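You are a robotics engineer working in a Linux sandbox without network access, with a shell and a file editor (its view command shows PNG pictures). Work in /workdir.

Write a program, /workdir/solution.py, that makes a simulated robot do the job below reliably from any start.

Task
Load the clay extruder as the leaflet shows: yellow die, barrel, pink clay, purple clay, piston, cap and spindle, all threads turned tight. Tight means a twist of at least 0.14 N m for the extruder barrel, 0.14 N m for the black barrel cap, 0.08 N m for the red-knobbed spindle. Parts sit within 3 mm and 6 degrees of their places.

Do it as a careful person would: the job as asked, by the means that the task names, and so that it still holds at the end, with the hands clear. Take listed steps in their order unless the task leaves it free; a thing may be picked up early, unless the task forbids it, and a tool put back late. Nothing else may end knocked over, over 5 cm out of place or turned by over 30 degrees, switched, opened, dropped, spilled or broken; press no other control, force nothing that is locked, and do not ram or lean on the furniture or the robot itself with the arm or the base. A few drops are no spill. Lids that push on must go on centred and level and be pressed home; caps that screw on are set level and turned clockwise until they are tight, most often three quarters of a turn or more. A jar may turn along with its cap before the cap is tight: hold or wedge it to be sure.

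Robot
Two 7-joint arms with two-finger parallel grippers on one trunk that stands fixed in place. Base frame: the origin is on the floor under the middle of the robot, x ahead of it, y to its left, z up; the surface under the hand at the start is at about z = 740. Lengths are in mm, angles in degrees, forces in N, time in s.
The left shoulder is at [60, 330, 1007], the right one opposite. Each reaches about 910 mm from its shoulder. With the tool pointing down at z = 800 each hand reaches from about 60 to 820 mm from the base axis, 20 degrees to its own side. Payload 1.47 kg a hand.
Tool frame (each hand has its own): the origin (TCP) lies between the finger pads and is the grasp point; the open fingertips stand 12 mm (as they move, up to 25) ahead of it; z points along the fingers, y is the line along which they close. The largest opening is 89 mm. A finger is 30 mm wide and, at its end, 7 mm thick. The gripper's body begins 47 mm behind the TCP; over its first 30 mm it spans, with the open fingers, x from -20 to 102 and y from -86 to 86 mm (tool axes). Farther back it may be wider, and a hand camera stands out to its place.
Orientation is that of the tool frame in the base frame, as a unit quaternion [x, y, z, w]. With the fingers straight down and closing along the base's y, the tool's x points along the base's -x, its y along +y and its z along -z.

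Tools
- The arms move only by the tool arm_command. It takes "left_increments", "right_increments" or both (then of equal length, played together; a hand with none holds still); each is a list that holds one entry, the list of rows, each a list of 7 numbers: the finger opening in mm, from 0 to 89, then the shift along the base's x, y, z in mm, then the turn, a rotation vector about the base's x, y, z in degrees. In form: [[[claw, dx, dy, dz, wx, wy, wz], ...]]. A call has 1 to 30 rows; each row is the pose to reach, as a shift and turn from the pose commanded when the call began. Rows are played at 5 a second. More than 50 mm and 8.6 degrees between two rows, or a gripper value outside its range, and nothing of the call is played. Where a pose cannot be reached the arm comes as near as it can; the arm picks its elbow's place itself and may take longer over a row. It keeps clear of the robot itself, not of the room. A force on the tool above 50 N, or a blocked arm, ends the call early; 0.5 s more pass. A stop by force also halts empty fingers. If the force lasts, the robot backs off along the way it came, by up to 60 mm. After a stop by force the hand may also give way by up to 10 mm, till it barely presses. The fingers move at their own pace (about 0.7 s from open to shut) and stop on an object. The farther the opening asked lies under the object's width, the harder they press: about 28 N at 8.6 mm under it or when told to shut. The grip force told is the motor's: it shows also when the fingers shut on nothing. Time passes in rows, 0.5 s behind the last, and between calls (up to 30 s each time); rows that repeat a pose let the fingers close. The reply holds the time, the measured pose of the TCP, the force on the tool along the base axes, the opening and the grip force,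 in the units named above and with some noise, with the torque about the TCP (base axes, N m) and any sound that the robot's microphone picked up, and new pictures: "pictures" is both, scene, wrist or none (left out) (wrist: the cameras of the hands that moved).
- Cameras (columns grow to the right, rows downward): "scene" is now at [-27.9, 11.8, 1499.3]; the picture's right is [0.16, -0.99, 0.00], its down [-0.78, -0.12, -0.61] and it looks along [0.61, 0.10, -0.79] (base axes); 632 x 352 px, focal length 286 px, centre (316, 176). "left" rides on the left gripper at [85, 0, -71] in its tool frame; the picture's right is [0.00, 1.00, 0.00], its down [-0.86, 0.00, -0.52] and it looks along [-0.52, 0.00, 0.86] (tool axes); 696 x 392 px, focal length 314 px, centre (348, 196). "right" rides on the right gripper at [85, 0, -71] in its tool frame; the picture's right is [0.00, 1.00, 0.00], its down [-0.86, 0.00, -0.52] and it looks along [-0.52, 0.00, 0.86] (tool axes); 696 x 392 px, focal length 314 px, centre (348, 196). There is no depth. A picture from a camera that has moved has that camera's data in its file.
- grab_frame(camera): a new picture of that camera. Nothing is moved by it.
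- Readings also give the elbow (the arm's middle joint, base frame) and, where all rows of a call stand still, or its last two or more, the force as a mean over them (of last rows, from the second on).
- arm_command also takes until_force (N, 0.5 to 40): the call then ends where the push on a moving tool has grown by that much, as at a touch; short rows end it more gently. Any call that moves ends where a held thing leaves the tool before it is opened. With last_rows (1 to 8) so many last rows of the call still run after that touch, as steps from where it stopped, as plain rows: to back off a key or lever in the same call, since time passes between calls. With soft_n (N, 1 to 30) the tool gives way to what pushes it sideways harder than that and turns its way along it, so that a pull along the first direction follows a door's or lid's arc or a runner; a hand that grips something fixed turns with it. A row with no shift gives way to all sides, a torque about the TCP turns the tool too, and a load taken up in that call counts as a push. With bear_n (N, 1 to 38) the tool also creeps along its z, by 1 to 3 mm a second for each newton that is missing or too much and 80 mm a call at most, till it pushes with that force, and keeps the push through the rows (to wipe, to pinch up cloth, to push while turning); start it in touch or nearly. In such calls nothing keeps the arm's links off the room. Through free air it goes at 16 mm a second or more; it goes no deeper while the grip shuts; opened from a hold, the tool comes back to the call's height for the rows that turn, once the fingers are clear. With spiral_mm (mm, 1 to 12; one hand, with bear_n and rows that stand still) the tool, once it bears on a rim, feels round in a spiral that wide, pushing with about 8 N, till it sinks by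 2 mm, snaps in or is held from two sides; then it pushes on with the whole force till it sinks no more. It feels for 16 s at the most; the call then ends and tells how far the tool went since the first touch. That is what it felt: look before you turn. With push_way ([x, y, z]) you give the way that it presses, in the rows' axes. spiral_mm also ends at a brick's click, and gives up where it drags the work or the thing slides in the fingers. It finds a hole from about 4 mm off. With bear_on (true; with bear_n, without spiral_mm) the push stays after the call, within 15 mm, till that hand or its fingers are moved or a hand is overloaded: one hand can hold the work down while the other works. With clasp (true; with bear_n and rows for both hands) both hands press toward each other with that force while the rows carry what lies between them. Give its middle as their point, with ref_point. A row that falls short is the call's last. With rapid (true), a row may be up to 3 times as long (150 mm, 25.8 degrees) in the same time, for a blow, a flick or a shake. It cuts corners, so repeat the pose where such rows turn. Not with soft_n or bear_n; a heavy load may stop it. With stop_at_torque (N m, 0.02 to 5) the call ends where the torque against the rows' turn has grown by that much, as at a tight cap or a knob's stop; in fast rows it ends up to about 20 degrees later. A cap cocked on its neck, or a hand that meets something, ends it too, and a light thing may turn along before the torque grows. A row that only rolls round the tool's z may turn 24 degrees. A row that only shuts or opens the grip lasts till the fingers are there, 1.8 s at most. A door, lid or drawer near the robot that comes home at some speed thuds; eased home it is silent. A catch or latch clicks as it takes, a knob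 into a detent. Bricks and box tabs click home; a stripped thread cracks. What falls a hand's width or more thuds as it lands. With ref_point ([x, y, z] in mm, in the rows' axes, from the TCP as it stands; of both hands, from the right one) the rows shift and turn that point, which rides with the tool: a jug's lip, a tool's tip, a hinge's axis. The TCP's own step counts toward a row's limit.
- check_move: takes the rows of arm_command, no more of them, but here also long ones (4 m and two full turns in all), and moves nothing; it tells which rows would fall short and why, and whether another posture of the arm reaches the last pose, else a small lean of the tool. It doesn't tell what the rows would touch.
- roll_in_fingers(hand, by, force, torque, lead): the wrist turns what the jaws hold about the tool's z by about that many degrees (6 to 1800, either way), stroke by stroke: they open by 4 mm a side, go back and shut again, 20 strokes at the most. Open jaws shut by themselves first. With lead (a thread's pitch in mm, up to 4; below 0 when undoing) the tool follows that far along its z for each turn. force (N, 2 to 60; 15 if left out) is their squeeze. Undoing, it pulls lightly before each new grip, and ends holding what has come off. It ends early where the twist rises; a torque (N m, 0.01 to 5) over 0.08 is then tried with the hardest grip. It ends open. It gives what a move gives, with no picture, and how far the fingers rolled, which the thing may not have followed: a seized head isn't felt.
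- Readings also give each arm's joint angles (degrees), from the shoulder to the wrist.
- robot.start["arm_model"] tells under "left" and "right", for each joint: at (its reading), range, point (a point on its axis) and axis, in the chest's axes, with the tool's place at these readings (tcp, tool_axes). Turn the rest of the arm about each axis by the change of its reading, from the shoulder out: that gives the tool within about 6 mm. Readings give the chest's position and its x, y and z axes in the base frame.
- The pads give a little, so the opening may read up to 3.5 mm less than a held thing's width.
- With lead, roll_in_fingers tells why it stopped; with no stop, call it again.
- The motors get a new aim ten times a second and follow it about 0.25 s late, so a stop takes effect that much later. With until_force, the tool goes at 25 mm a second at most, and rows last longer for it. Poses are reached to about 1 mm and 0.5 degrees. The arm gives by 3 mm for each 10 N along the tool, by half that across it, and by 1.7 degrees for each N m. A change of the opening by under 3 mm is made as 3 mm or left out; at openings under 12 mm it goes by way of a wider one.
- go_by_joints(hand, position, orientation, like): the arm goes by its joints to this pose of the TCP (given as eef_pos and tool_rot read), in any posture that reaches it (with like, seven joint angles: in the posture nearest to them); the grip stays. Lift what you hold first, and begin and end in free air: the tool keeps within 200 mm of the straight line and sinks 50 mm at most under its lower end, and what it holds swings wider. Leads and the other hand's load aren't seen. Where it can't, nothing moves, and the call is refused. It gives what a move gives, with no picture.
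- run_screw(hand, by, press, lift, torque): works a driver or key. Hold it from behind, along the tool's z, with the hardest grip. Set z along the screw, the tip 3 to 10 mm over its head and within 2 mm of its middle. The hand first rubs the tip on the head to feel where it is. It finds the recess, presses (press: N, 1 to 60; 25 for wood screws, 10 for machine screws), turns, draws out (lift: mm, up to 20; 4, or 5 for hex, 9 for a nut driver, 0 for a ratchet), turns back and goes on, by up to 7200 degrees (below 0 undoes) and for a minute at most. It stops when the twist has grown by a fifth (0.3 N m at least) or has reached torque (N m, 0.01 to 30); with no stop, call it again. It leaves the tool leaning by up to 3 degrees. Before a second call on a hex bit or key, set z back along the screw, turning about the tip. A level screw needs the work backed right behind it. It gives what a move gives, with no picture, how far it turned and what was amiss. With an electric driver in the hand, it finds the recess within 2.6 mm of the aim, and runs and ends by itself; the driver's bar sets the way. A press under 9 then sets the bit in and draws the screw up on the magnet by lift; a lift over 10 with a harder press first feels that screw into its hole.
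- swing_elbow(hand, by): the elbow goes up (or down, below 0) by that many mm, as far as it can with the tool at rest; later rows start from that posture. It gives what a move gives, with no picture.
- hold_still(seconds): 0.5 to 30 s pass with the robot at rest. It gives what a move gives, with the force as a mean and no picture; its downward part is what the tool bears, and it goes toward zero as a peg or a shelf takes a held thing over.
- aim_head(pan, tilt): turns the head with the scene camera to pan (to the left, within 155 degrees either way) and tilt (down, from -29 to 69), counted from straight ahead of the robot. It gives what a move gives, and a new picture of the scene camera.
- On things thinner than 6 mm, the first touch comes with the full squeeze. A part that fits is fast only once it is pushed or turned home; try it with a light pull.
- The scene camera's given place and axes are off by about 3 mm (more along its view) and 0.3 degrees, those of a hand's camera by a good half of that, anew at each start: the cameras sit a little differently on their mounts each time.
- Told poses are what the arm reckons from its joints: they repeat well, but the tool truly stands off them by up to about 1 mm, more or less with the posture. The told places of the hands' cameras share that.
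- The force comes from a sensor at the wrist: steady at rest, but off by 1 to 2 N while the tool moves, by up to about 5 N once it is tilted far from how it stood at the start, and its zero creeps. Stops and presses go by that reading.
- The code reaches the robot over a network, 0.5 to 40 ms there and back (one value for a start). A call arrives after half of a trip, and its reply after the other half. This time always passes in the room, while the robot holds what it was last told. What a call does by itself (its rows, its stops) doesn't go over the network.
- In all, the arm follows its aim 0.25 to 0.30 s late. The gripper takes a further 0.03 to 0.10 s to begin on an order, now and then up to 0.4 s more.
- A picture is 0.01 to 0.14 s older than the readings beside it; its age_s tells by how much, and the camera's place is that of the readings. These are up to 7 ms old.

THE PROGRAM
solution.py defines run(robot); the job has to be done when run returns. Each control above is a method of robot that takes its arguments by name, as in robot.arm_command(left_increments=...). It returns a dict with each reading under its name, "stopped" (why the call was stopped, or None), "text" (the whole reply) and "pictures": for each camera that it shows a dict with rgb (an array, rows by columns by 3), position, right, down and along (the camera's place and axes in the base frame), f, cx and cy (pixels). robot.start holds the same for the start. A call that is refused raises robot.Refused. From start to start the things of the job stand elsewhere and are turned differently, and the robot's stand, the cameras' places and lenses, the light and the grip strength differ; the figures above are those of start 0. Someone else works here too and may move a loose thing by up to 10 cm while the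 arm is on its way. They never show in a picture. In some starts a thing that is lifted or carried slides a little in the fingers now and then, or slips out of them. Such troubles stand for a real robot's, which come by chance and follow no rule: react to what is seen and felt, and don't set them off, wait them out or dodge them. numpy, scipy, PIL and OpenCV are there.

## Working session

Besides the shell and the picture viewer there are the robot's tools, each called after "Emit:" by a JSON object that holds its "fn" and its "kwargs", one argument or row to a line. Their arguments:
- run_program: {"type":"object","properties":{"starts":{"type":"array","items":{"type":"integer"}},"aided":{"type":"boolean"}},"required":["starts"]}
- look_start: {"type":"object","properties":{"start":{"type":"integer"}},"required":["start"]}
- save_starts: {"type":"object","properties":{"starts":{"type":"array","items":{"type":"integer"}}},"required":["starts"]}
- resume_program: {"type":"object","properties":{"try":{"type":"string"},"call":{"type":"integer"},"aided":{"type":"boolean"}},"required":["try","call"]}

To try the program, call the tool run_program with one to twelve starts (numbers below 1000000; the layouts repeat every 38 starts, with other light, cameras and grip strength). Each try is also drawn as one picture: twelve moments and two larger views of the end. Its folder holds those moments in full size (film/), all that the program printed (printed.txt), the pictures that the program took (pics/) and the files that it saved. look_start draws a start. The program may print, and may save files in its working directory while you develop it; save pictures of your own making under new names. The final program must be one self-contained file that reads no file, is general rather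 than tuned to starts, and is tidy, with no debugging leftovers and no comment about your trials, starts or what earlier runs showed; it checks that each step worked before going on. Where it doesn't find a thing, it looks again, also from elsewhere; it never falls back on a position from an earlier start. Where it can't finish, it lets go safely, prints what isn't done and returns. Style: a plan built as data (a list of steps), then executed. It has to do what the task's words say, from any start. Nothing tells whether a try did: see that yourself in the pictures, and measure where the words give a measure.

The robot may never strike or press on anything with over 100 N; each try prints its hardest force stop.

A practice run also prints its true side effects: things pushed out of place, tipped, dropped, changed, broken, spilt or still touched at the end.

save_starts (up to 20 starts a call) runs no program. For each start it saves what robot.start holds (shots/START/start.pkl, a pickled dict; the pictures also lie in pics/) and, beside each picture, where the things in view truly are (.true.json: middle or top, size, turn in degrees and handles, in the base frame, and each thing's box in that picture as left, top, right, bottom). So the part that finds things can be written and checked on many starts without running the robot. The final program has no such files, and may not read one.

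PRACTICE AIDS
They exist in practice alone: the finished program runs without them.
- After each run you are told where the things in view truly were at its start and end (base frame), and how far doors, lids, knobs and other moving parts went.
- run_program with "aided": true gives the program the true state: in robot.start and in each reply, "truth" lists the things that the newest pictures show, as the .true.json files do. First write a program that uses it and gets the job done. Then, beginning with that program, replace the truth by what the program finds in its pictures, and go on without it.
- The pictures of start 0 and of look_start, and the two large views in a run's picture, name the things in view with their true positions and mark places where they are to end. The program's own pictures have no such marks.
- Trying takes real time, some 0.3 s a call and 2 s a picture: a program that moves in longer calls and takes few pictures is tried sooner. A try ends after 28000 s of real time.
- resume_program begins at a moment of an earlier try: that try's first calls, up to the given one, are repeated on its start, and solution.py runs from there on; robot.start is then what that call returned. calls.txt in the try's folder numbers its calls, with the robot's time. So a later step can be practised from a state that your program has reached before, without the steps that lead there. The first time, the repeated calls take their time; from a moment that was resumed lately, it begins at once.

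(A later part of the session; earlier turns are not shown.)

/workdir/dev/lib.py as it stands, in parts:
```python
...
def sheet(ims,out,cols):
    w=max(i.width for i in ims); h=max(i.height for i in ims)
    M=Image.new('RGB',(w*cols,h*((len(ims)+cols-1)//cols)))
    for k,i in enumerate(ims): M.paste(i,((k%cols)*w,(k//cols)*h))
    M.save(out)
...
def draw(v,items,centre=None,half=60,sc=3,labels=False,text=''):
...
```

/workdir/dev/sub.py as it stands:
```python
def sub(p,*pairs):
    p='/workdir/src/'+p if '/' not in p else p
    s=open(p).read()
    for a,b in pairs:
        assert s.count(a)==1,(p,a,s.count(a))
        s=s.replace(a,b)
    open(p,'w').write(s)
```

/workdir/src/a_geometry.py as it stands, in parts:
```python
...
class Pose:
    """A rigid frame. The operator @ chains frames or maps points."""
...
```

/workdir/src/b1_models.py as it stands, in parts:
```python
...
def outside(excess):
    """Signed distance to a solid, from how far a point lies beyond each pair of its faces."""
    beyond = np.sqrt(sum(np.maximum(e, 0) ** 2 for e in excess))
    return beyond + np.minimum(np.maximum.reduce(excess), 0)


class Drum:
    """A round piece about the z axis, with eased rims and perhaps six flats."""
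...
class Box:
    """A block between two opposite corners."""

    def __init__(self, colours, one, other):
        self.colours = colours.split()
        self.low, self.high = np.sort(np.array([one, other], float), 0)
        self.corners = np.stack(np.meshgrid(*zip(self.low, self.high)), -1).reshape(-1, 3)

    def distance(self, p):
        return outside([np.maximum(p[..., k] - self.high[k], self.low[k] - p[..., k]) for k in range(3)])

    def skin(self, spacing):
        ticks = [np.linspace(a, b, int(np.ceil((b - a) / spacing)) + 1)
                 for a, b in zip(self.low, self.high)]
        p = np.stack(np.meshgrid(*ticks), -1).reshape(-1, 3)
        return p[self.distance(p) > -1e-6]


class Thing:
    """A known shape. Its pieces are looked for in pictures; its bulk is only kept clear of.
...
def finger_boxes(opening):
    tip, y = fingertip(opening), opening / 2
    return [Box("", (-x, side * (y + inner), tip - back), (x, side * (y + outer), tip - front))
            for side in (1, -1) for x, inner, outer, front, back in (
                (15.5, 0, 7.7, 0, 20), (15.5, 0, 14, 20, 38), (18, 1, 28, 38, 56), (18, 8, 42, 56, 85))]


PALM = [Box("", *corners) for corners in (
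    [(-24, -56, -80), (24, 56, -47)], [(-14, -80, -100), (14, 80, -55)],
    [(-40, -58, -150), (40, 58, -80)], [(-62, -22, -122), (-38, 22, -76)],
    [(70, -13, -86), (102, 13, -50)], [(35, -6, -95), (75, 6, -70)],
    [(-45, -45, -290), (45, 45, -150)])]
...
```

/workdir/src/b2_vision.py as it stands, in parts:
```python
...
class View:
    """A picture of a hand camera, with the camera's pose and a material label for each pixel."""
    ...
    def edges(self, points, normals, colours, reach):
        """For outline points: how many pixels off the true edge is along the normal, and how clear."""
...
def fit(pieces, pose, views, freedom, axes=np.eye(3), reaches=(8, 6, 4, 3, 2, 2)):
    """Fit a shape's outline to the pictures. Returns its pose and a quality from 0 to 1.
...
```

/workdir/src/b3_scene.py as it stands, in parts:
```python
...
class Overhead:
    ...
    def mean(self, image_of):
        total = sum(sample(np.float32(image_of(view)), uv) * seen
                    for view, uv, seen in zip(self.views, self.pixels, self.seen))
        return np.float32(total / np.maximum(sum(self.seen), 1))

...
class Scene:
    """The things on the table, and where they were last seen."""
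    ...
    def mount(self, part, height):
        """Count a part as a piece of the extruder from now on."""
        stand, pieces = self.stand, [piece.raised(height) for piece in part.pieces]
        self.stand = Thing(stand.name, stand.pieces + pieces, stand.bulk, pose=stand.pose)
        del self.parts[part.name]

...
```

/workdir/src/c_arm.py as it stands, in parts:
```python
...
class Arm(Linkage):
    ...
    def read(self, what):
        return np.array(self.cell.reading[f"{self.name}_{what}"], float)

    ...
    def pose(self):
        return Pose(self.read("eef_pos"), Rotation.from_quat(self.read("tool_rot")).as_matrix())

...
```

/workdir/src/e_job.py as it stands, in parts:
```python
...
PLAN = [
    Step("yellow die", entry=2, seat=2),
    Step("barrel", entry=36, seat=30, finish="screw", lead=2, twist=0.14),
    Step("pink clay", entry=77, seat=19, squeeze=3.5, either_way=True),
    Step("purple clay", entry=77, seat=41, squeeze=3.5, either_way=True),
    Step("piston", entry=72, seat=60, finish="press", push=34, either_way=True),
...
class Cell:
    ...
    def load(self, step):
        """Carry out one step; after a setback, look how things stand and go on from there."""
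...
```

```bash
cd /workdir; cp solution.py old/sol_029.py; cut -c1-230 runs/029_start75/log.txt
```

```text
[0 0s cpu0] ==== STEP 0 yellow die
[25 39s cpu8] survey {'yellow die': '0.81', 'barrel': '0.77', 'pink clay': '0.86', 'purple clay': '0.84', 'piston': '0.81', 'cap': '0.88', 'spindle': '0.77', 'green die': '0.83', 'red die': '0.79'} stand [575.  100.6 817. ] t0.0 l
[35 65s cpu10] locate yellow die [574.8 216.4 754.7] t0.0 q1.08 true ([575.0, 216.0, 754.0], 0) lost []
[35 65s cpu13] grasp True left c110 lean0 pit0 w24 o16 h[-0.   0.  24.4]
[39 77s cpu13]    stand-off q0.95 [ 0.5 -0.2  0. ]
[42 84s cpu13] picked yellow die w 22.7 23.7 hold [-0.5  0.4 24.4] [ -0.1  -0.1 -57.3]
[42 84s cpu13] FAILED in insert the yellow die cannot be put in as it is held
[57 113s cpu16]    fits -0.02 -0.12 -0.10 -0.10 -0.09
[57 113s cpu16] inspect None None true ([545.0, 239.0, 754.0], 0) stand [574.9 100.5 816.5] q0.63 shares 
[80 148s cpu24] survey {'yellow die': '0.68', 'barrel': '0.92', 'pink clay': '1.05', 'purple clay': '0.98', 'piston': '1.00', 'cap': '1.03', 'spindle': '0.92', 'green die': '0.92', 'red die': '0.97'} stand [575.1 100.4 817. ] t0.0
[90 177s cpu25] locate yellow die [544.6 239.  755. ] t0.0 q1.00 true ([545.0, 239.0, 754.0], 0) lost []
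[90 177s cpu28] grasp True left c107 lean0 pit0 w24 o16 h[ 0.   0.  24.4]
[94 186s cpu28]    stand-off q0.93 [-0. -0. -0.]
[97 194s cpu28] picked yellow die w 22.7 24.4 hold [-0.9  0.7 24.8] [  0.1  -0.1 -57.3]
[108 217s cpu30]    fits 0.97 0.95 0.95
[108 217s cpu30] watch [574.6 100.6 832.5] t0.2 true ([575.0, 100.0, 832.0], 0) hold [-0.9 -0.1 25.3] [  0.   -0.1 -57.3] stand [574.8 100.7 816.9] q0.53 ([581.0, 100.0, 783.0], 0)
[110 221s cpu30]       enter  [575.2 101.1 844.7] F [-0.1 -0.1  0.8] M [0.02, -0.02, -0.01] w 22.7 stopped in row 6 (left ha
[110 221s cpu30] enter True [ 0.  -0.4  0.6]
[124 244s cpu31]    fits 0.95 0.90 0.91 0.88 0.87
[124 244s cpu31] inspect 1.3223180392919858 [574.5  99.9 819.8] t1.4 true ([575.0, 100.0, 819.0], 0) stand [574.9 100.1 816.5] q0.55 shares 
[124 244s cpu31] ==== STEP 1 barrel
[135 269s cpu34] locate barrel [714.7 -66.2 767.9] t96.2 q0.93 true ([715.0, -66.0, 768.0], 96) lost []
[135 269s cpu37] grasp True left c155 lean16 pit90 w29 o16 h[ 7.1  0.  19.7]
[144 296s cpu37]    stand-off q0.63 [1.3 1.1 0. ]
[147 304s cpu37] picked barrel w 28.8 23.6 hold [ 7.1  0.3 20.5] [-57.3  -0.1  -0. ]
[159 329s cpu39]    fits 0.68 0.67 0.67
[159 329s cpu39] watch [574.6  99.4 874.7] t0.2 true ([575.0, 100.0, 874.0], 0) hold [ 8.5 -0.5 20.6] [-57.3  -0.   -0.2] stand [574.8 101.8 816.7] q0.50 ([581.0, 100.0, 783.0], 0)
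[161 333s cpu39]       enter  [554.6  99.4 867.7] F [ 0.  -0.2  0.6] M [-0.01, 0.1, 0.0] w 28.8 stopped in row 9 (left ha
[162 334s cpu39]       enter 4 [554.6  99.4 867.6] F [-0.9  0.3  3.4] M [-0.03, 0.09, 0.0] w 28.8 
[162 334s cpu39] enter False [ 0.2 -0.1  6.3]
[169 345s cpu40]    fits 0.70 0.70 0.69
[169 345s cpu40] watch [574.  102.  872.4] t0.2 true ([574.0, 102.0, 872.0], 0) hold [ 8.6 -0.4 19.9] [-57.3  -0.1  -0.2] stand [574.9 102.1 816.7] q0.51 ([581.0, 100.0, 783.0], 0)
[171 349s cpu40]       enter  [555.6  99.5 868. ] F [-0.1 -0.2  0.3] M [-0.02, 0.09, 0.0] w 28.8 stopped in row 9 (left ha
[172 350s cpu40]       enter 4 [554.5 100.2 868. ] F [-0.7  0.4  3.4] M [-0.03, 0.04, -0.02] w 28.8 
[172 350s cpu40] enter False [-0.7  0.4  6.6]
[178 360s cpu42]    fits 0.66 0.66 0.66
[178 360s cpu42] watch [574.2 103.1 872.2] t0.9 true ([574.0, 103.0, 872.0], 1) hold [ 8.5 -0.1 20.2] [-57.3  -0.1   0.3] stand [574.9 101.9 816.8] q0.50 ([581.0, 100.0, 783.0], 0)
[180 364s cpu42]       enter  [554.5  98.7 867.1] F [ 0.2  0.1 -0.4] M [0.01, 0.08, -0.01] w 28.8 stopped in row 10 (left h
[181 366s cpu42]       enter 4 [554.8  97.5 862.5] F [ 0.1 -2.4  2.6] M [0.06, 0.19, -0.08] w 28.8 
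[181 366s cpu42] enter True [-0.  -1.7  1.3]
[198 395s cpu43]    fits 0.70 0.70 0.46 0.47 0.21 0.40
[198 395s cpu43] inspect 7.666371108496492 [574.8 100.7 854.2] t0.2 true ([575.0, 100.0, 853.0], 0) stand [574.9 100.4 816.5] q0.66 shares 
[206 416s cpu44]       tighten 4 [575.1 100.3 896. ] F [-1.3  0.5  4.1] M [0.06, 0.06, 0.02] w 28.4 
[207 477s cpu44]    roll ['fingers rolled: 900.0', 'strokes: 7']
[207 477s cpu44]       tighten  [575.1 101.  891.4] F [ 0.2 -0.3  0.5] M [0.04, 0.03, -0.01] w 43.9 
[208 489s cpu44]    roll ['fingers rolled: 1.0', 'strokes: 2', 'stopped: the twist at the wrist rose to the torque asked for']
[208 489s cpu44]       tighten  [575.2 101.1 891.3] F [-0.1 -0.5  0.4] M [0.07, -0.01, 0.0] w 43.9 the twist at the wrist ro
[209 491s cpu44]       tighten  [575.2 101.1 891.3] F [-0.1 -0.5  0.4] M [0.07, -0.02, 0.0] w 43.9 
[210 493s cpu44]       tighten  [575.2 101.1 891.4] F [ 0.  -0.6  0.5] M [0.07, -0.02, 0.01] w 28.8 
[211 494s cpu44]       tighten  [575.3 101.2 891.3] F [ 0.2 -0.4  0.2] M [0.09, -0.02, 0.23] w 28.4 
[211 494s cpu44] tighten True
[220 509s cpu45]    fits 0.69 0.68 0.36 0.41 0.30 0.32
[220 509s cpu45] inspect 1.970174938475452 [574.8 100.6 848.5] t0.4 true ([575.0, 100.0, 847.0], 0) stand [574.5 100.3 816.5] q0.69 shares 
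[220 509s cpu45] ==== STEP 2 pink clay
[228 524s cpu46] locate pink clay [526.8   6.4 760.2] t0.0 q1.05 true ([527.0, 6.0, 760.0], 0) lost []
[228 524s cpu49] grasp True left c47 lean0 pit0 w19 o16 h[ 0.   0.  24.9]
[234 540s cpu49]    stand-off q0.97 [ 0.4  0.  -0. ]
[237 547s cpu49] picked pink clay w 18.7 17.6 hold [ 0.1 -0.  24.8] [  0.1  -0.1 -57.3]
[248 572s cpu51]    fits 0.84 0.81 0.81
[248 572s cpu51] watch [574.2 100.3 909.4] t0.1 true ([574.0, 100.0, 910.0], 0) hold [ 0.5  0.2 24.8] [  0.1  -0.1 -57.3] stand [574.9 101.  817.2] q0.60 ([581.0, 100.0, 783.0], 0)
[250 576s cpu51]       enter  [575.3 101.5 917.8] F [ 0.  -0.2  0.7] M [0.03, 0.01, 0.0] w 18.7 
[250 576s cpu51] enter True [ 0.1  0.1 -1.2]
[266 601s cpu52]    fits -0.00 0.68 0.30 0.31 0.49 0.41
[266 601s cpu52] inspect 0.0 None true ([574.0, 100.0, 836.0], 0) stand [575.4 100.8 816.9] q0.58 shares [np.float64(1.0), np.float64(0.0)]
[266 601s cpu52] ==== STEP 3 purple clay
[273 613s cpu54] locate purple clay [498.  168.1 760.3] t0.0 q1.12 true ([498.0, 168.0, 760.0], 0) lost []
[273 613s cpu56] grasp True left c37 lean0 pit0 w19 o16 h[ 0.   0.  24.9]
[277 622s cpu56]    stand-off q0.99 [-0.2  0.1 -0. ]
[280 630s cpu56] picked purple clay w 18.4 18.4 hold [-0.1 -0.2 25. ] [  0.1   0.1 -57.3]
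[283 636s cpu57] FAILED in watch the right arm has no clear way there
[283 636s cpu57] FAILED in insert the right arm has no clear way there
[288 654s cpu58]       stop lay_down arm_command stopped in row 7 (left hand): the force on the tool changed by as much as was asked; the c
[297 668s cpu60]    fits -0.00 -0.01 -0.10 -0.10 -0.11 -0.11
[297 668s cpu60] inspect None None true ([545.0, 240.0, 760.0], 0) stand [575.3 100.3 816.9] q0.49 shares [np.float64(0.0), np.float64(1.0)]
[319 700s cpu65] survey {'purple clay': '0.83', 'piston': '1.01', 'cap': '1.04', 'spindle': '0.92', 'green die': '1.00', 'red die': '1.03'} stand [575.3 100.8 817. ] t0.0 leaf [792.7  73.  740. ] t22.0
[329 729s cpu66] locate purple clay [545.1 239.7 760.1] t0.0 q1.14 true ([545.0, 240.0, 760.0], 0) lost []
[329 729s cpu68] grasp True left c41 lean0 pit0 w19 o16 h[-0.   0.  24.9]
[333 737s cpu68]    stand-off q0.98 [0.1 0.4 0. ]
[336 745s cpu68] picked purple clay w 18.4 18.4 hold [ 0.3 -0.3 25.2] [ -0.1   0.  -57.3]
[339 751s cpu69] FAILED in watch the right arm has no clear way there
[339 751s cpu69] FAILED in insert the right arm has no clear way there
[352 782s cpu72]    fits -0.00 -0.01 -0.12 -0.09 -0.12 -0.10
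[352 782s cpu72] inspect None None true ([545.0, 240.0, 760.0], 0) stand [574.7 100.8 816.9] q0.65 shares [np.float64(0.0), np.float64(1.0)]
[373 811s cpu77] survey {'purple clay': '0.87', 'piston': '1.00', 'cap': '1.03', 'spindle': '0.91', 'green die': '1.00', 'red die': '1.06'} stand [574.9 100.8 817. ] t0.0 leaf [792.   73.1 740. ] t22.0
[382 834s cpu78] locate purple clay [545.  239.7 760.2] t0.0 q1.02 true ([545.0, 240.0, 760.0], 0) lost []
[382 834s cpu80] grasp True left c43 lean0 pit0 w19 o16 h[ 0.  -0.  24.9]
[386 844s cpu80]    stand-off q0.99 [ 0.2 -0.2 -0. ]
[389 851s cpu80] picked purple clay w 18.7 18.1 hold [-0.1 -0.1 24.7] [ -0.2  -0.  -57.3]
[400 875s cpu82]    fits 0.91 0.84 0.91
[400 875s cpu82] watch [574.7 100.  908.1] t0.1 true ([575.0, 100.0, 908.0], 0) hold [ 0.4 -0.3 26.8] [ -0.2  -0.  -57.3] stand [574.8 100.9 817.3] q0.63 ([581.0, 100.0, 783.0], 0)
[402 878s cpu82]       enter  [574.9 101.3 919.8] F [-0.4 -0.1  0. ] M [0.01, -0.08, -0.01] w 18.4 
[402 878s cpu82] enter True [ 0.  -0.  -1.3]
[414 897s cpu83]    fits -0.00 0.58 0.42 0.44 0.63 0.56
[414 897s cpu83] inspect None [573.8  99.5 882.2] t20.3 true ([575.0, 101.0, 858.0], 0) stand [574.4 100.5 816.7] q0.67 shares 
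[423 911s cpu84]    fits -0.00 0.67 0.36 0.25 0.26 0.37
[423 911s cpu84] inspect 23.028556166208205 [573.7 100.9 881. ] t1.2 true ([575.0, 101.0, 858.0], 0) stand [575.  100.9 817. ] q0.46 shares 
[423 911s cpu84] ==== STEP 4 piston
[434 933s cpu86] locate piston [ 462.1 -153.8  756.8] t0.0 q1.03 true ([462.0, -154.0, 757.0], 0) lost []
[434 933s cpu89] grasp True right c102 lean0 pit0 w19 o16 h[ 0. -0. 27.]
[439 945s cpu90]    stand-off q0.90 [ 0.2  0.2 -0. ]
[442 953s cpu90] picked piston w 19.4 23.8 hold [ 0.1  0.  26.8] [ -0.   -0.1 -57.3]
[454 979s cpu91]       TEXT left hand out of reach, approached as far as the arm can: row 2 (row 2: joint 5, 7 at its end (1 is at the shoulder); short by 17.0 mm and 0.0 degrees)
[454 979s cpu91] FAILED in watch the left arm did not arrive (out of reach)
[454 979s cpu91] FAILED in insert the left arm did not arrive (out of reach)
[475 1025s cpu93]    fits -0.02 -0.00 -0.09 -0.10 -0.09 -0.09
[475 1025s cpu93] inspect None None true ([565.0, -40.0, 757.0], 0) stand [575.1 100.4 817. ] q0.50 shares [np.float64(0.0), np.float64(1.0)]
[498 1060s cpu98] survey {'piston': '0.87', 'cap': '1.04', 'spindle': '0.92', 'green die': '0.93', 'red die': '1.08'} stand [575.  100.7 817. ] t0.0 leaf [792.5  73.8 740. ] t22.0
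[506 1083s cpu99] locate piston [564.9 -40.3 757.1] t0.0 q1.07 true ([565.0, -40.0, 757.0], 0) lost []
[506 1083s cpu103] grasp True left c104 lean0 pit0 w19 o16 h[-0. -0. 27.]
[513 1106s cpu103]    stand-off q0.93 [ 0.3  0.1 -0. ]
[516 1113s cpu103]       stop pick arm_command stopped in row 9 (left hand): the held thing left the tool; the commanded pose is now the 
[516 1113s cpu103] FAILED in pick the piston slipped out of the fingers
[525 1137s cpu105] locate piston [565.  -39.9 756.9] t0.0 q1.04 true ([565.0, -40.0, 757.0], 0) lost []
[525 1137s cpu108] grasp True left c107 lean0 pit0 w19 o16 h[ 0. -0. 27.]
[532 1159s cpu109]    stand-off q0.92 [ 0.1  0.  -0. ]
[535 1166s cpu109]       stop pick arm_command stopped in row 7 (left hand): the held thing left the tool; the commanded pose is now the 
[535 1166s cpu109] FAILED in pick the piston slipped out of the fingers
[544 1188s cpu110] locate piston [564.7 -40.7 756.9] t0.0 q1.06 true ([565.0, -41.0, 757.0], 0) lost []
[544 1188s cpu114] grasp True left c107 lean0 pit0 w19 o16 h[-0.  0. 27.]
[551 1212s cpu114]    stand-off q0.87 [ 0.5 -0.1 -0. ]
[554 1219s cpu114]       stop pick arm_command stopped in row 8 (left hand): the held thing left the tool; the commanded pose is now the 
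[554 1219s cpu114] FAILED in pick the piston slipped out of the fingers
[563 1240s cpu115] locate piston [564.6 -40.8 757. ] t0.0 q1.05 true ([565.0, -41.0, 757.0], 0) lost []
[563 1240s cpu119] grasp True left c104 lean0 pit0 w19 o16 h[ 0. -0. 27.]
[570 1265s cpu119]    stand-off q0.87 [ 0.1  0.2 -0. ]
[573 1272s cpu119] picked piston w 19.4 23.8 hold [-0.3 -0.2 27.2] [ -0.2  -0.2 -57.3]
[583 1294s cpu121]    fits 0.90 0.81 0.87
[583 1294s cpu121] watch [574.6 100.2 907.4] t0.2 true ([575.0, 100.0, 907.0], 0) hold [ 0.5  0.1 27. ] [ -0.2  -0.1 -57.3] stand [574.9 101.3 817.1] q0.57 ([581.0, 100.0, 783.0], 0)
[585 1297s cpu121]       enter  [575.4 101.1 922.3] F [-0.1 -0.2  0.7] M [0.01, -0.02, -0.02] w 19.4 stopped in row 7 (left ha
[586 1299s cpu121]       enter 4 [575.4 101.1 922.2] F [-0.7 -0.3  3.4] M [0.0, 0.01, -0.02] w 19.4 
[587 1301s cpu121]       enter 8 [575.2 101.  920. ] F [ 0.3 -1.2  5.4] M [-0.01, -0.03, -0.03] w 19.4 
[588 1302s cpu121]       enter 12 [574.8 100.6 914.8] F [-2.1 -0.1  9.6] M [0.03, -0.04, -0.03] w 19.4 
[588 1302s cpu121] enter True [-0.4 -1.1 -1.3]
[601 1323s cpu122]    fits 0.88 -0.00 0.67 0.53 0.70 0.66
[601 1323s cpu122] inspect 10.697439173425664 [574.9 101.2 887.5] t1.7 true ([575.0, 101.0, 888.0], 0) stand [575.  100.8 816.8] q0.59 shares 
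[602 1326s cpu122]       press  [462.2 148.6 941.1] F [-0.4  0.4  0.4] M [0.02, -0.03, 0.02] w 0.0 
[608 1336s cpu122]       press  [570.6 102.6 923.8] F [-0.6  0.5  0.7] M [0.0, -0.07, -0.03] w 0.0 stopped in row 11 (left h
[609 1338s cpu122]       press 8 [570.9 102.2 923.1] F [-1.2  0.6  7.7] M [0.03, -0.05, 0.0] w 0.0 
[610 1339s cpu122]       press 12 [570.9 102.2 917.1] F [-2.7  0.6  8.2] M [0.03, -0.04, 0.02] w 0.0 
[611 1341s cpu122]       press 17 [571.3 102.2 912.1] F [-6.2  2.4 17.4] M [0.05, 0.01, 0.01] w 0.0 
[612 1342s cpu122]       press  [569.6 102.2 929.5] F [-0.5 -0.4  0. ] M [0.04, -0.07, 0.02] w 0.0 
[612 1342s cpu122] ==== STEP 5 cap
[619 1355s cpu124] locate cap [466.9 286.2 758.7] t0.0 q1.11 true ([467.0, 286.0, 758.0], 0) lost []
[619 1355s cpu126] grasp True left c27 lean0 pit0 w38 o16 h[ 0.   0.  20.5]
[623 1365s cpu127]    stand-off q0.89 [ 0.1  0.1 -0. ]
[626 1372s cpu127] picked cap w 37.4 24.3 hold [-0.1 -0.2 20.6] [  0.    0.1 -57.3]
[636 1392s cpu128]    fits 0.77 0.58 0.66
[636 1392s cpu128] watch [575.1 100.7 908.2] t0.3 true ([575.0, 101.0, 908.0], 0) hold [-0.3 -0.1 20.9] [  0.    0.1 -57.3] stand [575.5 101.  817.2] q0.53 ([581.0, 100.0, 783.0], 0)
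[638 1396s cpu128]       enter  [575.2 100.6 915.4] F [-0.3 -0.3  0.9] M [0.06, -0.05, -0.03] w 37.4 stopped in row 7 (left ha
[638 1396s cpu128] enter True [-0.6 -0.4  0.3]
[638 1396s cpu129] FAILED in insert the right arm has no clear way there
[639 1398s cpu129]       stop recover arm_command stopped in row 3 (left hand): the force on the tool changed by as much as was asked; the c
[640 1401s cpu130] FAILED in lay_down the right arm has no clear way there
[641 1404s cpu130]       stop recover arm_command stopped in row 6 (left hand): the force on the tool changed by as much as was asked; the c
[655 1426s cpu132]    fits 0.92 0.92 0.92 0.91 0.91 0.91
[655 1426s cpu132] inspect 6.992782147386606 [574.7 100.3 894.8] t1.5 true ([575.0, 100.0, 894.0], 0) stand [575.3 100.6 816.9] q0.56 shares 
[663 1444s cpu132]       tighten 4 [575.1 100.8 911.6] F [1.  2.  3.2] M [0.08, -0.02, 0.0] w 37.4 
[664 1507s cpu132]    roll ['fingers rolled: 900.0', 'strokes: 7']
[664 1507s cpu132]       tighten  [575.3 100.5 907.1] F [ 0.  -0.2  0.5] M [0.03, -0.02, -0.03] w 55.4 
[665 1519s cpu132]    roll ['fingers rolled: 1.0', 'strokes: 2', 'stopped: the twist at the wrist rose to the torque asked for']
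[665 1519s cpu132]       tighten  [575.3 100.6 907.1] F [0.1 0.  0.3] M [0.01, 0.0, -0.03] w 56.9 the twist at the wrist ro
[666 1521s cpu132]       tighten  [575.3 100.6 907.2] F [0.  0.  0.4] M [0.02, -0.01, -0.03] w 56.9 
[667 1523s cpu132]       tighten  [575.3 100.5 907.2] F [ 0.1 -0.1  0.4] M [0.03, 0.01, -0.05] w 37.4 
[668 1524s cpu133]       tighten  [575.3 100.6 907.2] F [ 0.  -0.1  0.4] M [0.06, -0.04, 0.16] w 37.4 
[669 1526s cpu133]       tighten  [575.3 100.7 907.2] F [0.2 0.  0.2] M [0.03, 0.0, 0.19] w 37.4 
[669 1526s cpu133] tighten True
[678 1542s cpu134]    fits 0.92 0.93 0.91 0.91 0.91 0.92
[678 1542s cpu134] inspect 0.770946295391127 [575.  100.1 888.7] t1.0 true ([575.0, 100.0, 888.0], 0) stand [576.4 100.  816.9] q0.50 shares 
[678 1542s cpu134] ==== STEP 6 spindle
[687 1562s cpu136] locate spindle [ 627.3 -168.4  761. ] t77.0 q0.88 true ([627.0, -168.0, 760.0], 76) lost []
[687 1562s cpu139] grasp True right c72 lean17 pit60 w34 o16 h[29.5  0.  33.9]
[691 1573s cpu139]    stand-off q0.81 [ 0.2 -0.4  0. ]
[694 1580s cpu139] picked spindle w 33.5 23.6 hold [29.  -0.1 33.9] [-49.6   0.1 -28.7]
[696 1585s cpu140] FAILED in insert go_by_joints was refused: it found no way there; nothing moved
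[711 1620s cpu142]    fits -0.02 0.03 -0.12 -0.12 -0.12 -0.10
[711 1620s cpu142] inspect None None true ([546.0, -58.0, 760.0], 77) stand [575.1 100.3 816.9] q0.65 shares 
[733 1654s cpu146] survey {'spindle': '0.78', 'green die': '0.98', 'red die': '0.99'} stand [575.  100.6 817. ] t0.0 leaf [792.4  73.6 740. ] t22.0
[741 1675s cpu148] locate spindle [545.9 -57.5 760.6] t76.9 q0.78 true ([546.0, -58.0, 760.0], 77) lost []
[741 1675s cpu152] grasp True right c78 lean17 pit60 w34 o16 h[-29.5   0.   33.9]
[746 1688s cpu153]    stand-off q0.91 [ 0.   0.1 -0. ]
[749 1696s cpu153] picked spindle w 33.5 24.0 hold [-29.7   0.3  33.5] [ 49.7  -0.  -28.5]
[761 1718s cpu154]    fits 0.75 0.75 0.75
[761 1718s cpu154] watch [575.9 101.6 941. ] t0.6 true ([575.0, 101.0, 941.0], 1) hold [-29.4   0.2  34.7] [ 49.5   0.1 -28.9] stand [575.  100.9 817.2] q0.59 ([581.0, 100.0, 783.0], 0)
[763 1722s cpu154]       enter  [566.6  88.5 973.1] F [0.  0.3 0.5] M [0.09, -0.03, -0.11] w 33.5 stopped in row 5 (right h
[767 1730s cpu154]       enter 3 [560.9  96.6 972.9] F [-1.  -0.9  2. ] M [-0.26, -0.16, -0.08] w 33.5 
[768 1731s cpu154]       held_fast  [560.9  96.5 972.9] F [-0.4  0.2  0.6] M [-0.23, -0.15, -0.09] w 33.5 
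[769 1732s cpu154]       held_fast  [560.9  96.7 972.9] F [ 0.  -1.4 -2.3] M [-0.26, -0.1, -0.07] w 33.5 
[770 1733s cpu154]       held_fast  [561.   96.9 973. ] F [-0.3 -2.3 -5.3] M [-0.26, -0.09, -0.07] w 33.5 
[771 1734s cpu154]       held_fast  [561.   96.7 973. ] F [-0.9 -1.  -4.3] M [-0.26, -0.05, -0.11] w 33.5 
[771 1734s cpu154] held_fast True
[771 1734s cpu154] enter True [-5.2  8.1 -0.1]
[785 1755s cpu156]    fits 0.88 0.84 0.46 0.49 0.63 0.56
[785 1755s cpu156] inspect 9.783007218534067 [575.5 100.  929.6] t1.6 true ([575.0, 100.0, 930.0], 0) stand [575.2 100.3 816.8] q0.64 shares 
[792 1773s cpu156]       tighten 4 [575.5 100.4 975.4] F [-2.   2.4  4. ] M [0.05, 0.09, -0.01] w 33.1 
[793 1835s cpu156]    roll ['fingers rolled: 900.0', 'strokes: 7']
[793 1835s cpu156]       tighten  [575.3 100.4 969.4] F [-0.3 -0.2  0.1] M [0.03, -0.05, -0.04] w 49.7 
[794 1861s cpu156]    roll ['fingers rolled: 151.0', 'strokes: 4', 'stopped: the twist at the wrist rose to the torque asked for']
[794 1861s cpu156]       tighten  [575.2 100.8 968.3] F [-0.3 -0.3  0.3] M [0.06, -0.05, -0.04] w 49.7 the twist at the wrist ro
[795 1863s cpu156]       tighten  [575.2 100.8 968.3] F [-0.3 -0.3  0.4] M [0.06, -0.05, -0.03] w 49.7 
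[796 1865s cpu156]       tighten  [575.1 100.8 968.4] F [-0.4 -0.3  0.3] M [0.08, -0.08, -0.13] w 32.8 
[797 1866s cpu156]       tighten  [575.1 100.7 968.4] F [-0.3 -0.4  0. ] M [0.03, -0.05, 0.09] w 32.8 
[797 1866s cpu156] tighten True
[805 1879s cpu157]    fits 0.86 0.86 0.45 0.24 0.65 0.61
[805 1879s cpu157] inspect -0.3294204448442315 [574.6 100.5 919.5] t1.2 true ([575.0, 100.0, 920.0], 0) stand [575.3 100.8 816.8] q0.68 shares 
```

View /workdir/runs/029_start75/film.png

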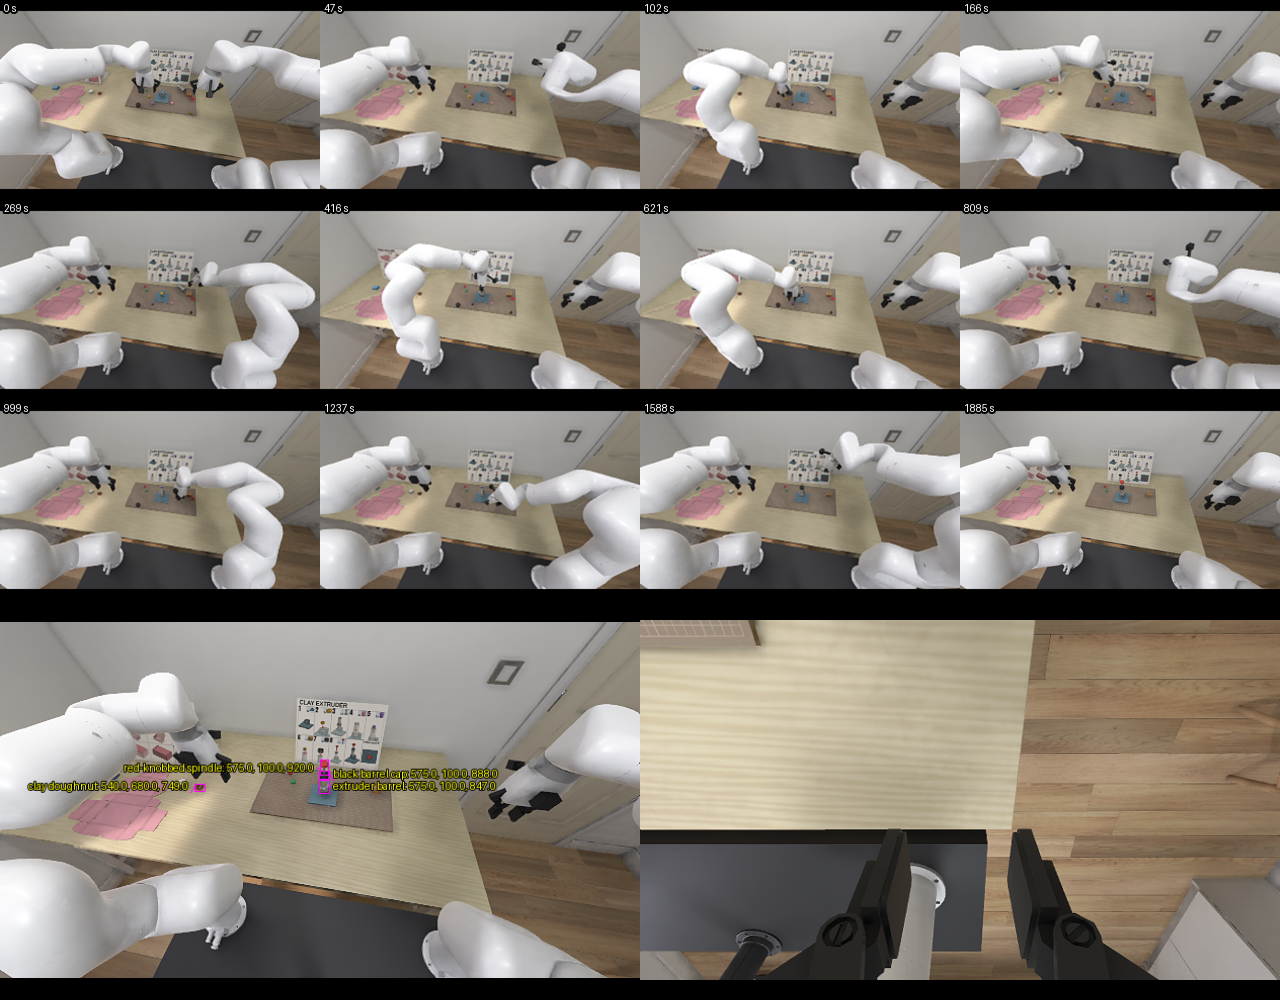

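```bash
cd /workdir && cat >> dev/lib.py <<'E'
def snap(f):
    s=pickle.load(open(f,'rb')); v=View(s['pic'],Pose(*s['pose']),Pose(*s['mount']),s['width'],s['cast']); v.s=s
    S=Scene(); PP=lambda p: p and Pose(*p)
    S.stand.pose=PP(s['stand']); S.board.pose,S.leaflet.pose=map(PP,s['fixtures'])
    for st in PLAN:
        if st.part not in s['parts']: S.mount(S.parts[st.part],st.seat)
    for n,p in s['parts'].items(): S.parts[n].pose=PP(p)
    v.S=S; v.T={t['name']:t for t in s['truth']}
    return v
def snaps(run,*ns): return [snap(glob.glob(f'/workdir/runs/{run}/snap_{n:03d}*')[0]) for n in ns]
E
ls runs/029_start75/ | grep snap | tr '\n' ' ' | sed 's/snap_//g;s/.pkl//g'
python3 - <<'E'
exec(open('dev/lib.py').read())
fs=sorted(glob.glob('runs/029_start75/snap*watch*'))
ims=[]
for f in fs[2:4]+fs[0:1]+fs[8:9]:
    v=snap(f); S=v.S; P=Pose([575,100.3,817])
    ims.append(draw(v,[([p],P) for p in S.stand.pieces[:2]],centre=[578,100,790],half=110,sc=3,text=f[-16:]))
sheet(ims,'v/a.png',2)
E
```

```text
000_survey 001_survey 002_survey 003_survey 004_locate 005_locate 006_pick 007_inspect 008_inspect 009_survey 010_survey 011_survey 012_survey 013_locate 014_locate 015_pick 016_watch 017_watch 018_inspect 019_inspect 020_locate 021_locate 022_pick 023_watch 024_watch 025_watch 026_watch 027_watch 028_watch 029_inspect 030_inspect 031_inspect 032_inspect 033_locate 034_locate 035_pick 036_watch 037_watch 038_inspect 039_inspect 040_locate 041_locate 042_pick 043_inspect 044_inspect 045_survey 046_survey 047_survey 048_survey 049_locate 050_locate 051_pick 052_inspect 053_inspect 054_survey 055_survey 056_survey 057_survey 058_locate 059_locate 060_pick 061_watch 062_watch 063_inspect 064_inspect 065_inspect 066_inspect 067_locate 068_locate 069_pick 070_watch 071_inspect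 072_inspect 073_survey 074_survey 075_survey 076_survey 077_locate 078_locate 079_pick 080_locate 081_locate 082_pick 083_locate 084_locate 085_pick 086_locate 087_locate 088_pick 089_watch 090_watch 091_inspect 092_inspect 093_locate 094_locate 095_pick 096_watch 097_watch 098_inspect 099_inspect 100_inspect 101_inspect 102_locate 103_locate 104_pick 105_inspect 106_inspect 107_survey 108_survey 109_survey 110_survey 111_locate 112_locate 113_pick 114_watch 115_watch 116_inspect 117_inspect 118_inspect 119_inspect 
```

View /workdir/v/a.png

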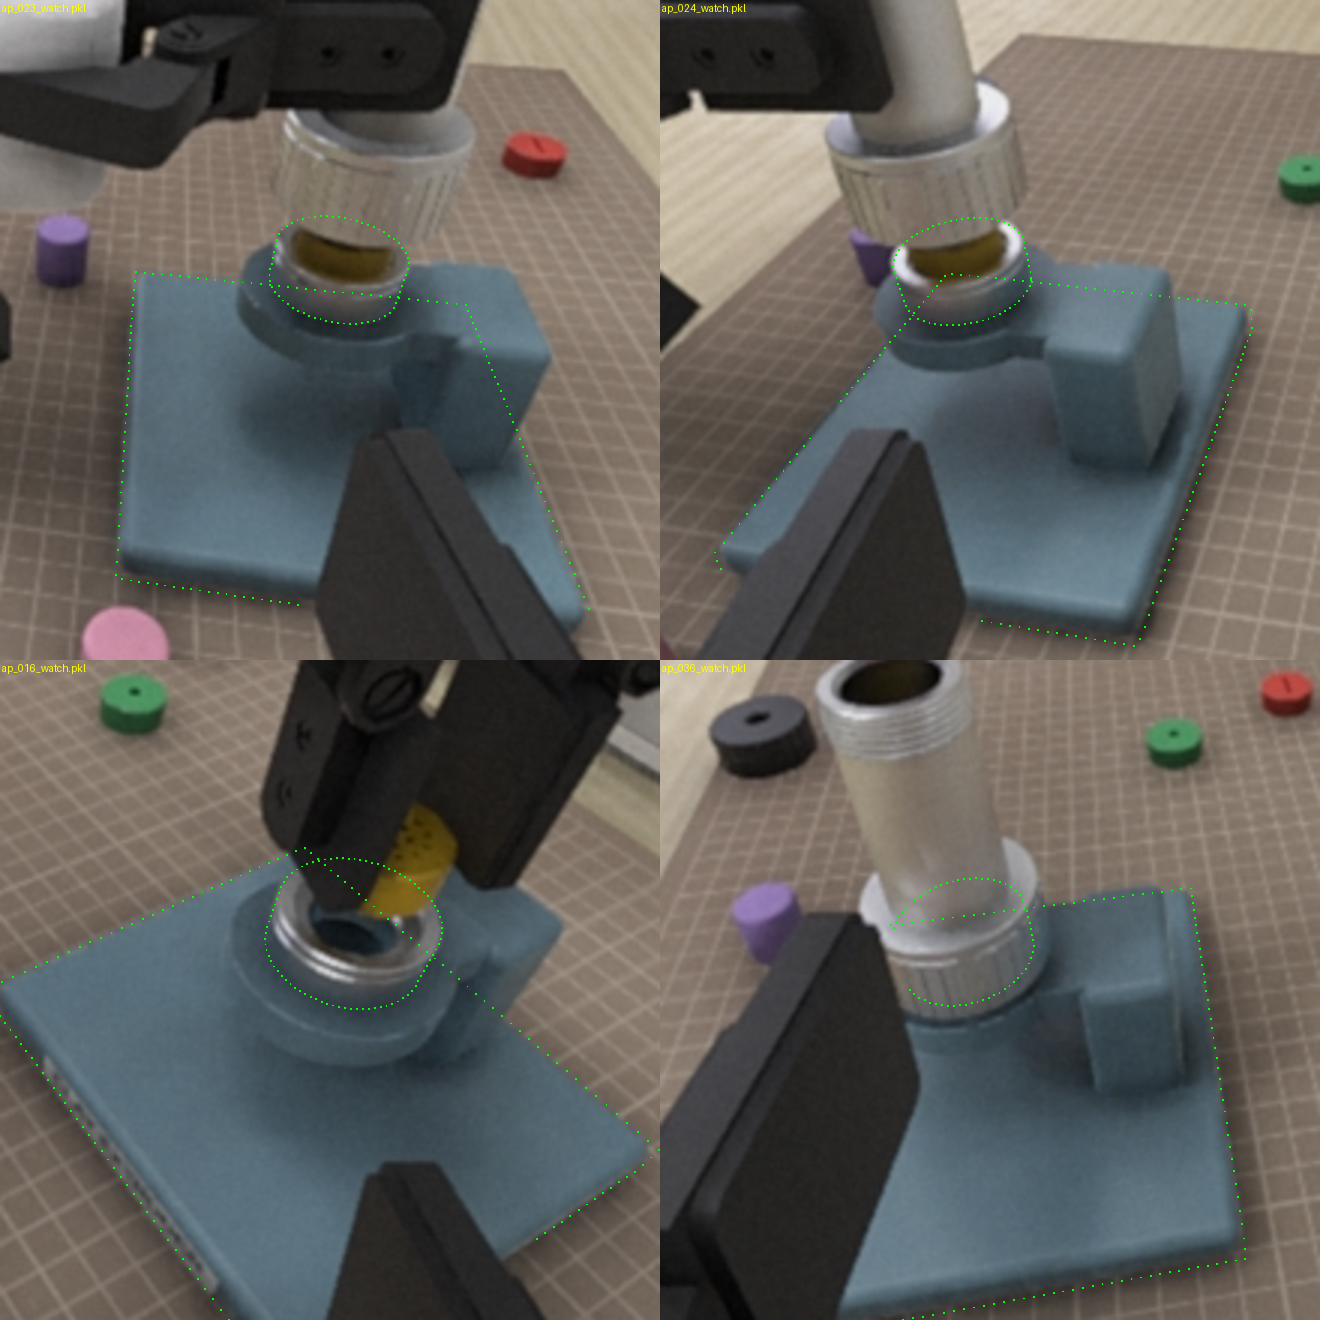

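```bash
cd /workdir && python3 - <<'E'
exec(open('/workdir/dev/sub.py').read())
sub('b1_models.py',
('''    """A block between two opposite corners."""

    def __init__(self, colours, one, other):''','''    """A block between two opposite corners, perhaps with eased edges."""

    def __init__(self, colours, one, other, ease=0.0):'''),
('''.reshape(-1, 3)

    def distance(self, p):
        return outside([np.maximum(p[..., k]''','''.reshape(-1, 3)
        if ease:
            inward = ease * np.sign(self.corners.mean(0) - self.corners)
            self.corners = np.vstack([self.corners + inward * (1 - axis) for axis in (X, Y, Z)])

    def distance(self, p):
        return outside([np.maximum(p[..., k]'''))
E
cat > dev/f2.py <<'E'
exec(open('dev/lib.py').read())
fs=[f for f in sorted(glob.glob('runs/029_start75/snap*')) if 'watch' in f or 'inspect' in f]
fs=[f for f in fs if '070' not in f]
pairs=[[snap(f) for f in fs[i:i+2]] for i in range(0,len(fs),2)]
def screens(v):
    o=v.s['other']; return [Thing('hand',finger_boxes(o[2])+PALM,pose=Pose(*o[:2])),v.S.stand2]
for lo,hi,ease in ((-68,-58,0),(-68,-58,1.5),(-67,-58,1.5),(-66,-58,1.5),(-66,-58,2),(-65,-58,1.2),(-66,-59,1.5),(-66,-57,1.5)):
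    plate=Box('blue',(-50,-62,lo),(62,62,hi),ease); out=[]
    for vs in pairs:
        for v in vs:
            S=v.S; S.stand2=Thing('s',S.stand.pieces[1:],S.stand.bulk,pose=Pose([575,100.3,817])); v.screens=screens(v)
        p,q=fit([plate],Pose([575,100.3,817]),vs,[10,10,0.001,0,0,5]); out.append([*(p.p-[575,100.3,817])[:2],q])
    out=np.array(out); print(lo,hi,ease,'mean',out.mean(0),'sd',out.std(0),'max',abs(out).max(0))
E
python3 dev/f2.py
```

```text
-68 -58 0 mean [0.18 0.52 0.64] sd [0.57 0.92 0.07] max [2.11 2.06 0.79]
-68 -58 1.5 mean [0.03 0.3  0.73] sd [0.67 0.59 0.06] max [1.95 1.28 0.87]
-67 -58 1.5 mean [0.05 0.15 0.74] sd [0.61 0.38 0.06] max [1.83 0.82 0.88]
-66 -58 1.5 mean [ 0.07 -0.01  0.75] sd [0.54 0.26 0.06] max [1.71 0.62 0.88]
-66 -58 2 mean [ 0.11 -0.14  0.75] sd [0.57 0.3  0.07] max [1.71 0.72 0.9 ]
-65 -58 1.2 mean [ 0.07 -0.1   0.77] sd [0.49 0.33 0.05] max [1.65 0.84 0.88]
-66 -59 1.5 mean [ 0.13 -0.11  0.72] sd [0.66 0.38 0.08] max [1.78 1.03 0.89]
-66 -57 1.5 mean [0.08 0.03 0.75] sd [0.54 0.3  0.06] max [1.78 0.68 0.86]
```

```bash
cd /workdir && cat > dev/f2.py <<'E'
exec(open('dev/lib.py').read())
fs=[f for f in sorted(glob.glob('runs/029_start75/snap*')) if 'watch' in f or 'inspect' in f]
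fs=[f for f in fs if '070' not in f]
pairs=[[snap(f) for f in fs[i:i+2]] for i in range(0,len(fs),2)]
T=np.array([575,100.3,817])
plate=Box('blue',(-50,-62,-65.5),(62,62,-58),1.3)
ring=Drum('steel glare',16.4,-1.5,0,ease=0.3)
for k,vs in enumerate(pairs):
    S=vs[0].S; o=vs[0].s['other']; hand=Thing('hand',finger_boxes(o[2])+PALM,pose=Pose(*o[:2]))
    on=[p for p in S.parts.values() if p.pose and p.pose.p[2]>810]
    for v in vs: v.screens=[hand,*on,Thing('s',S.stand.pieces[1:],S.stand.bulk,pose=Pose(T))]
    p,q=fit([plate],Pose(T),vs,[10,10,0.001,0,0,5])
    for v in vs: v.screens=[hand,*on]
    rest=S.stand.pieces[2:]
    a,qa=fit([S.stand.pieces[1],*rest],p,vs,[.5,.5,.3,0,0,0],reaches=(4,3,2,2))
    b,qb=fit([ring,*rest],p,vs,[.5,.5,.3,0,0,0],reaches=(4,3,2,2))
    c,qc=fit([ring] if len(rest)<2 else rest[1:2]+rest[7:],p,vs,[1,1,.01,0,0,0],reaches=(4,3,2,2))
    print(fs[2*k][-15:],vs[0].s['hand'][0],len(rest),'plate',p.p-T,'%.2f'%q,'boss',a.p-T,'%.2f'%qa,'ring',b.p-T,'%.2f'%qb,'only',c.p-T,'%.2f'%qc)
E
python3 dev/f2.py
```

```text
007_inspect.pkl l 0 plate [-0.06 -0.06  0.  ] 0.82 boss [-0.16  0.23 -0.1 ] 0.68 ring [-0.04  0.28  0.14] 0.81 only [-0.02  0.31  0.  ] 0.80
p_016_watch.pkl r 0 plate [-0.13  0.35  0.  ] 0.73 boss [-0.22  0.3   0.1 ] 0.39 ring [-0.58 -0.22 -0.14] 0.36 only [-2.35 -1.53 -0.  ] 0.51
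018_inspect.pkl l 0 plate [ 0.19 -0.2   0.  ] 0.73 boss [-0.32 -0.22 -0.08] 0.61 ring [-0.62 -0.13 -0.07] 0.54 only [-0.93 -0.08 -0.  ] 0.54
p_023_watch.pkl r 1 plate [-0.27 -0.48  0.  ] 0.74 boss [-0.25 -0.06  0.33] 0.71 ring [-0.37 -0.22  0.16] 0.46 only [-1.07  1.02  0.  ] 0.43
p_025_watch.pkl r 1 plate [-0.2  -0.38  0.  ] 0.78 boss [-0.48 -0.02  0.24] 0.67 ring [-0.5 -0.3  0.1] 0.48 only [-0.91  0.45  0.  ] 0.39
p_027_watch.pkl r 1 plate [-0.28 -0.57  0.  ] 0.72 boss [-0.25 -0.04  0.31] 0.65 ring [-0.32 -0.4   0.07] 0.45 only [-1.25  1.29  0.  ] 0.49
029_inspect.pkl l 1 plate [-0.13  0.    0.  ] 0.80 boss [-0.13  0.    0.  ] 0.00 ring [-0.13  0.    0.  ] 0.00 only [-0.13  0.    0.  ] 0.00
031_inspect.pkl l 1 plate [-0.66 -0.09  0.  ] 0.82 boss [-0.66 -0.09  0.  ] 0.00 ring [-0.66 -0.09  0.  ] 0.00 only [-0.66 -0.09  0.  ] 0.00
p_036_watch.pkl r 4 plate [-0.12  0.14  0.  ] 0.77 boss [-0.16  0.29  0.48] 0.66 ring [-0.16  0.29  0.48] 0.66 only [-0.23 -0.03  0.  ] 0.52
038_inspect.pkl l 4 plate [ 0.13  0.09 -0.  ] 0.72 boss [0.35 0.44 0.11] 0.59 ring [0.35 0.44 0.11] 0.59 only [0.24 0.6  0.  ] 0.66
043_inspect.pkl l 5 plate [ 0.94  0.1  -0.  ] 0.72 boss [0.08 0.03 0.19] 0.69 ring [0.08 0.03 0.19] 0.69 only [-0.38 -0.05  0.  ] 0.73
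052_inspect.pkl l 5 plate [-0.28 -0.05  0.  ] 0.83 boss [-0.37  0.44  0.17] 0.65 ring [-0.37  0.44  0.17] 0.65 only [-0.52  0.28  0.  ] 0.85
p_061_watch.pkl r 5 plate [-0.37  0.01  0.  ] 0.73 boss [-0.18  0.17  0.56] 0.67 ring [-0.18  0.17  0.56] 0.67 only [-0.29 -0.13  0.  ] 0.53
063_inspect.pkl l 5 plate [-0.55 -0.07 -0.  ] 0.80 boss [-0.54  0.25  0.14] 0.61 ring [-0.54  0.25  0.14] 0.61 only [-0.48  0.36  0.  ] 0.81
065_inspect.pkl l 5 plate [ 0.08 -0.18  0.  ] 0.65 boss [-0.02  0.47  0.12] 0.57 ring [-0.02  0.47  0.12] 0.57 only [-0.54  0.61  0.  ] 0.69
071_inspect.pkl l 6 plate [-0.05 -0.42 -0.  ] 0.78 boss [0.04 0.18 0.16] 0.61 ring [0.04 0.18 0.16] 0.61 only [ 0.01  0.53 -0.  ] 0.71
p_089_watch.pkl r 6 plate [-0.16  0.05  0.  ] 0.78 boss [-0.13  0.33  0.47] 0.66 ring [-0.13  0.33  0.47] 0.66 only [-0.23 -0.04  0.  ] 0.56
091_inspect.pkl l 6 plate [-0.33  0.41 -0.  ] 0.76 boss [-0.08  0.5   0.21] 0.58 ring [-0.08  0.5   0.21] 0.58 only [-0.35  0.87 -0.  ] 0.64
p_096_watch.pkl r 7 plate [ 1.13  0.58 -0.  ] 0.76 boss [0.74 0.59 0.12] 0.70 ring [0.74 0.59 0.12] 0.70 only [ 0.03  0.33 -0.  ] 0.48
098_inspect.pkl l 7 plate [ 0.27 -0.07  0.  ] 0.67 boss [0.38 0.23 0.1 ] 0.51 ring [0.38 0.23 0.1 ] 0.51 only [-0.36 -0.22 -0.  ] 0.67
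100_inspect.pkl l 7 plate [ 1.68 -0.2   0.  ] 0.66 boss [ 1.13 -0.06  0.02] 0.57 ring [ 1.13 -0.06  0.02] 0.57 only [ 0.05 -0.48 -0.  ] 0.58
105_inspect.pkl l 8 plate [ 0.17 -0.06 -0.  ] 0.88 boss [0.04 0.02 0.03] 0.76 ring [0.04 0.02 0.03] 0.76 only [ 0.01  0.02 -0.  ] 0.91
p_114_watch.pkl l 8 plate [-0.13  0.23  0.  ] 0.78 boss [0.06 0.45 0.09] 0.81 ring [0.06 0.45 0.09] 0.81 only [0.05 0.66 0.  ] 0.71
116_inspect.pkl l 8 plate [ 0.2  -0.44 -0.  ] 0.81 boss [0.14 0.05 0.01] 0.71 ring [0.14 0.05 0.01] 0.71 only [ 0.12  0.04 -0.  ] 0.88
118_inspect.pkl l 8 plate [ 0.61  0.12 -0.  ] 0.84 boss [0.27 0.52 0.02] 0.67 ring [0.27 0.52 0.02] 0.67 only [ 0.24  0.5  -0.  ] 0.84
```

```bash
cd /workdir && sed -n '1,4p;505,518p;692,700p' runs/029_start75/calls.txt | cut -c1-420; ls runs/029_start75 | grep -v snap; ls -la --time-style=full-iso runs/029_start75/snap_000* runs/029_start75/snap_119*
```

```text
1 1.7 s go_by_joints
2 3.2 s go_by_joints
3 4.8 s go_by_joints
4 5.6 s arm_command
505 1082.0 s arm_command
506 1082.7 s arm_command
507 1089.1 s arm_command
508 1090.7 s arm_command
509 1092.1 s go_by_joints
510 1094.4 s go_by_joints
511 1096.5 s go_by_joints
512 1105.1 s arm_command
513 1105.9 s arm_command
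514 1109.1 s arm_command
515 1110.8 s arm_command
516 1113.1 s arm_command
517 1115.1 s arm_command
518 1117.1 s go_by_joints
692 1576.2 s arm_command
693 1578.0 s arm_command
694 1580.4 s arm_command
695 1582.2 s arm_command
696 1584.7 s go_by_joints
697 1586.2 s arm_command
698 1588.4 s go_by_joints
699 1590.0 s go_by_joints
700 1601.0 s arm_command
calls.txt
film
film.png
log.txt
pics
printed.txt
solution.py
state_0.pkl
state_1.pkl
state_2.pkl
state_3.pkl
state_4.pkl
state_5.pkl
state_6.pkl
-rw-r--r-- 1 agent agent 821399 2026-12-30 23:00:18.573587669 +0000 runs/029_start75/snap_000_survey.pkl
-rw-r--r-- 1 agent agent 822597 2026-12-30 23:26:59.746516686 +0000 runs/029_start75/snap_119_inspect.pkl
```

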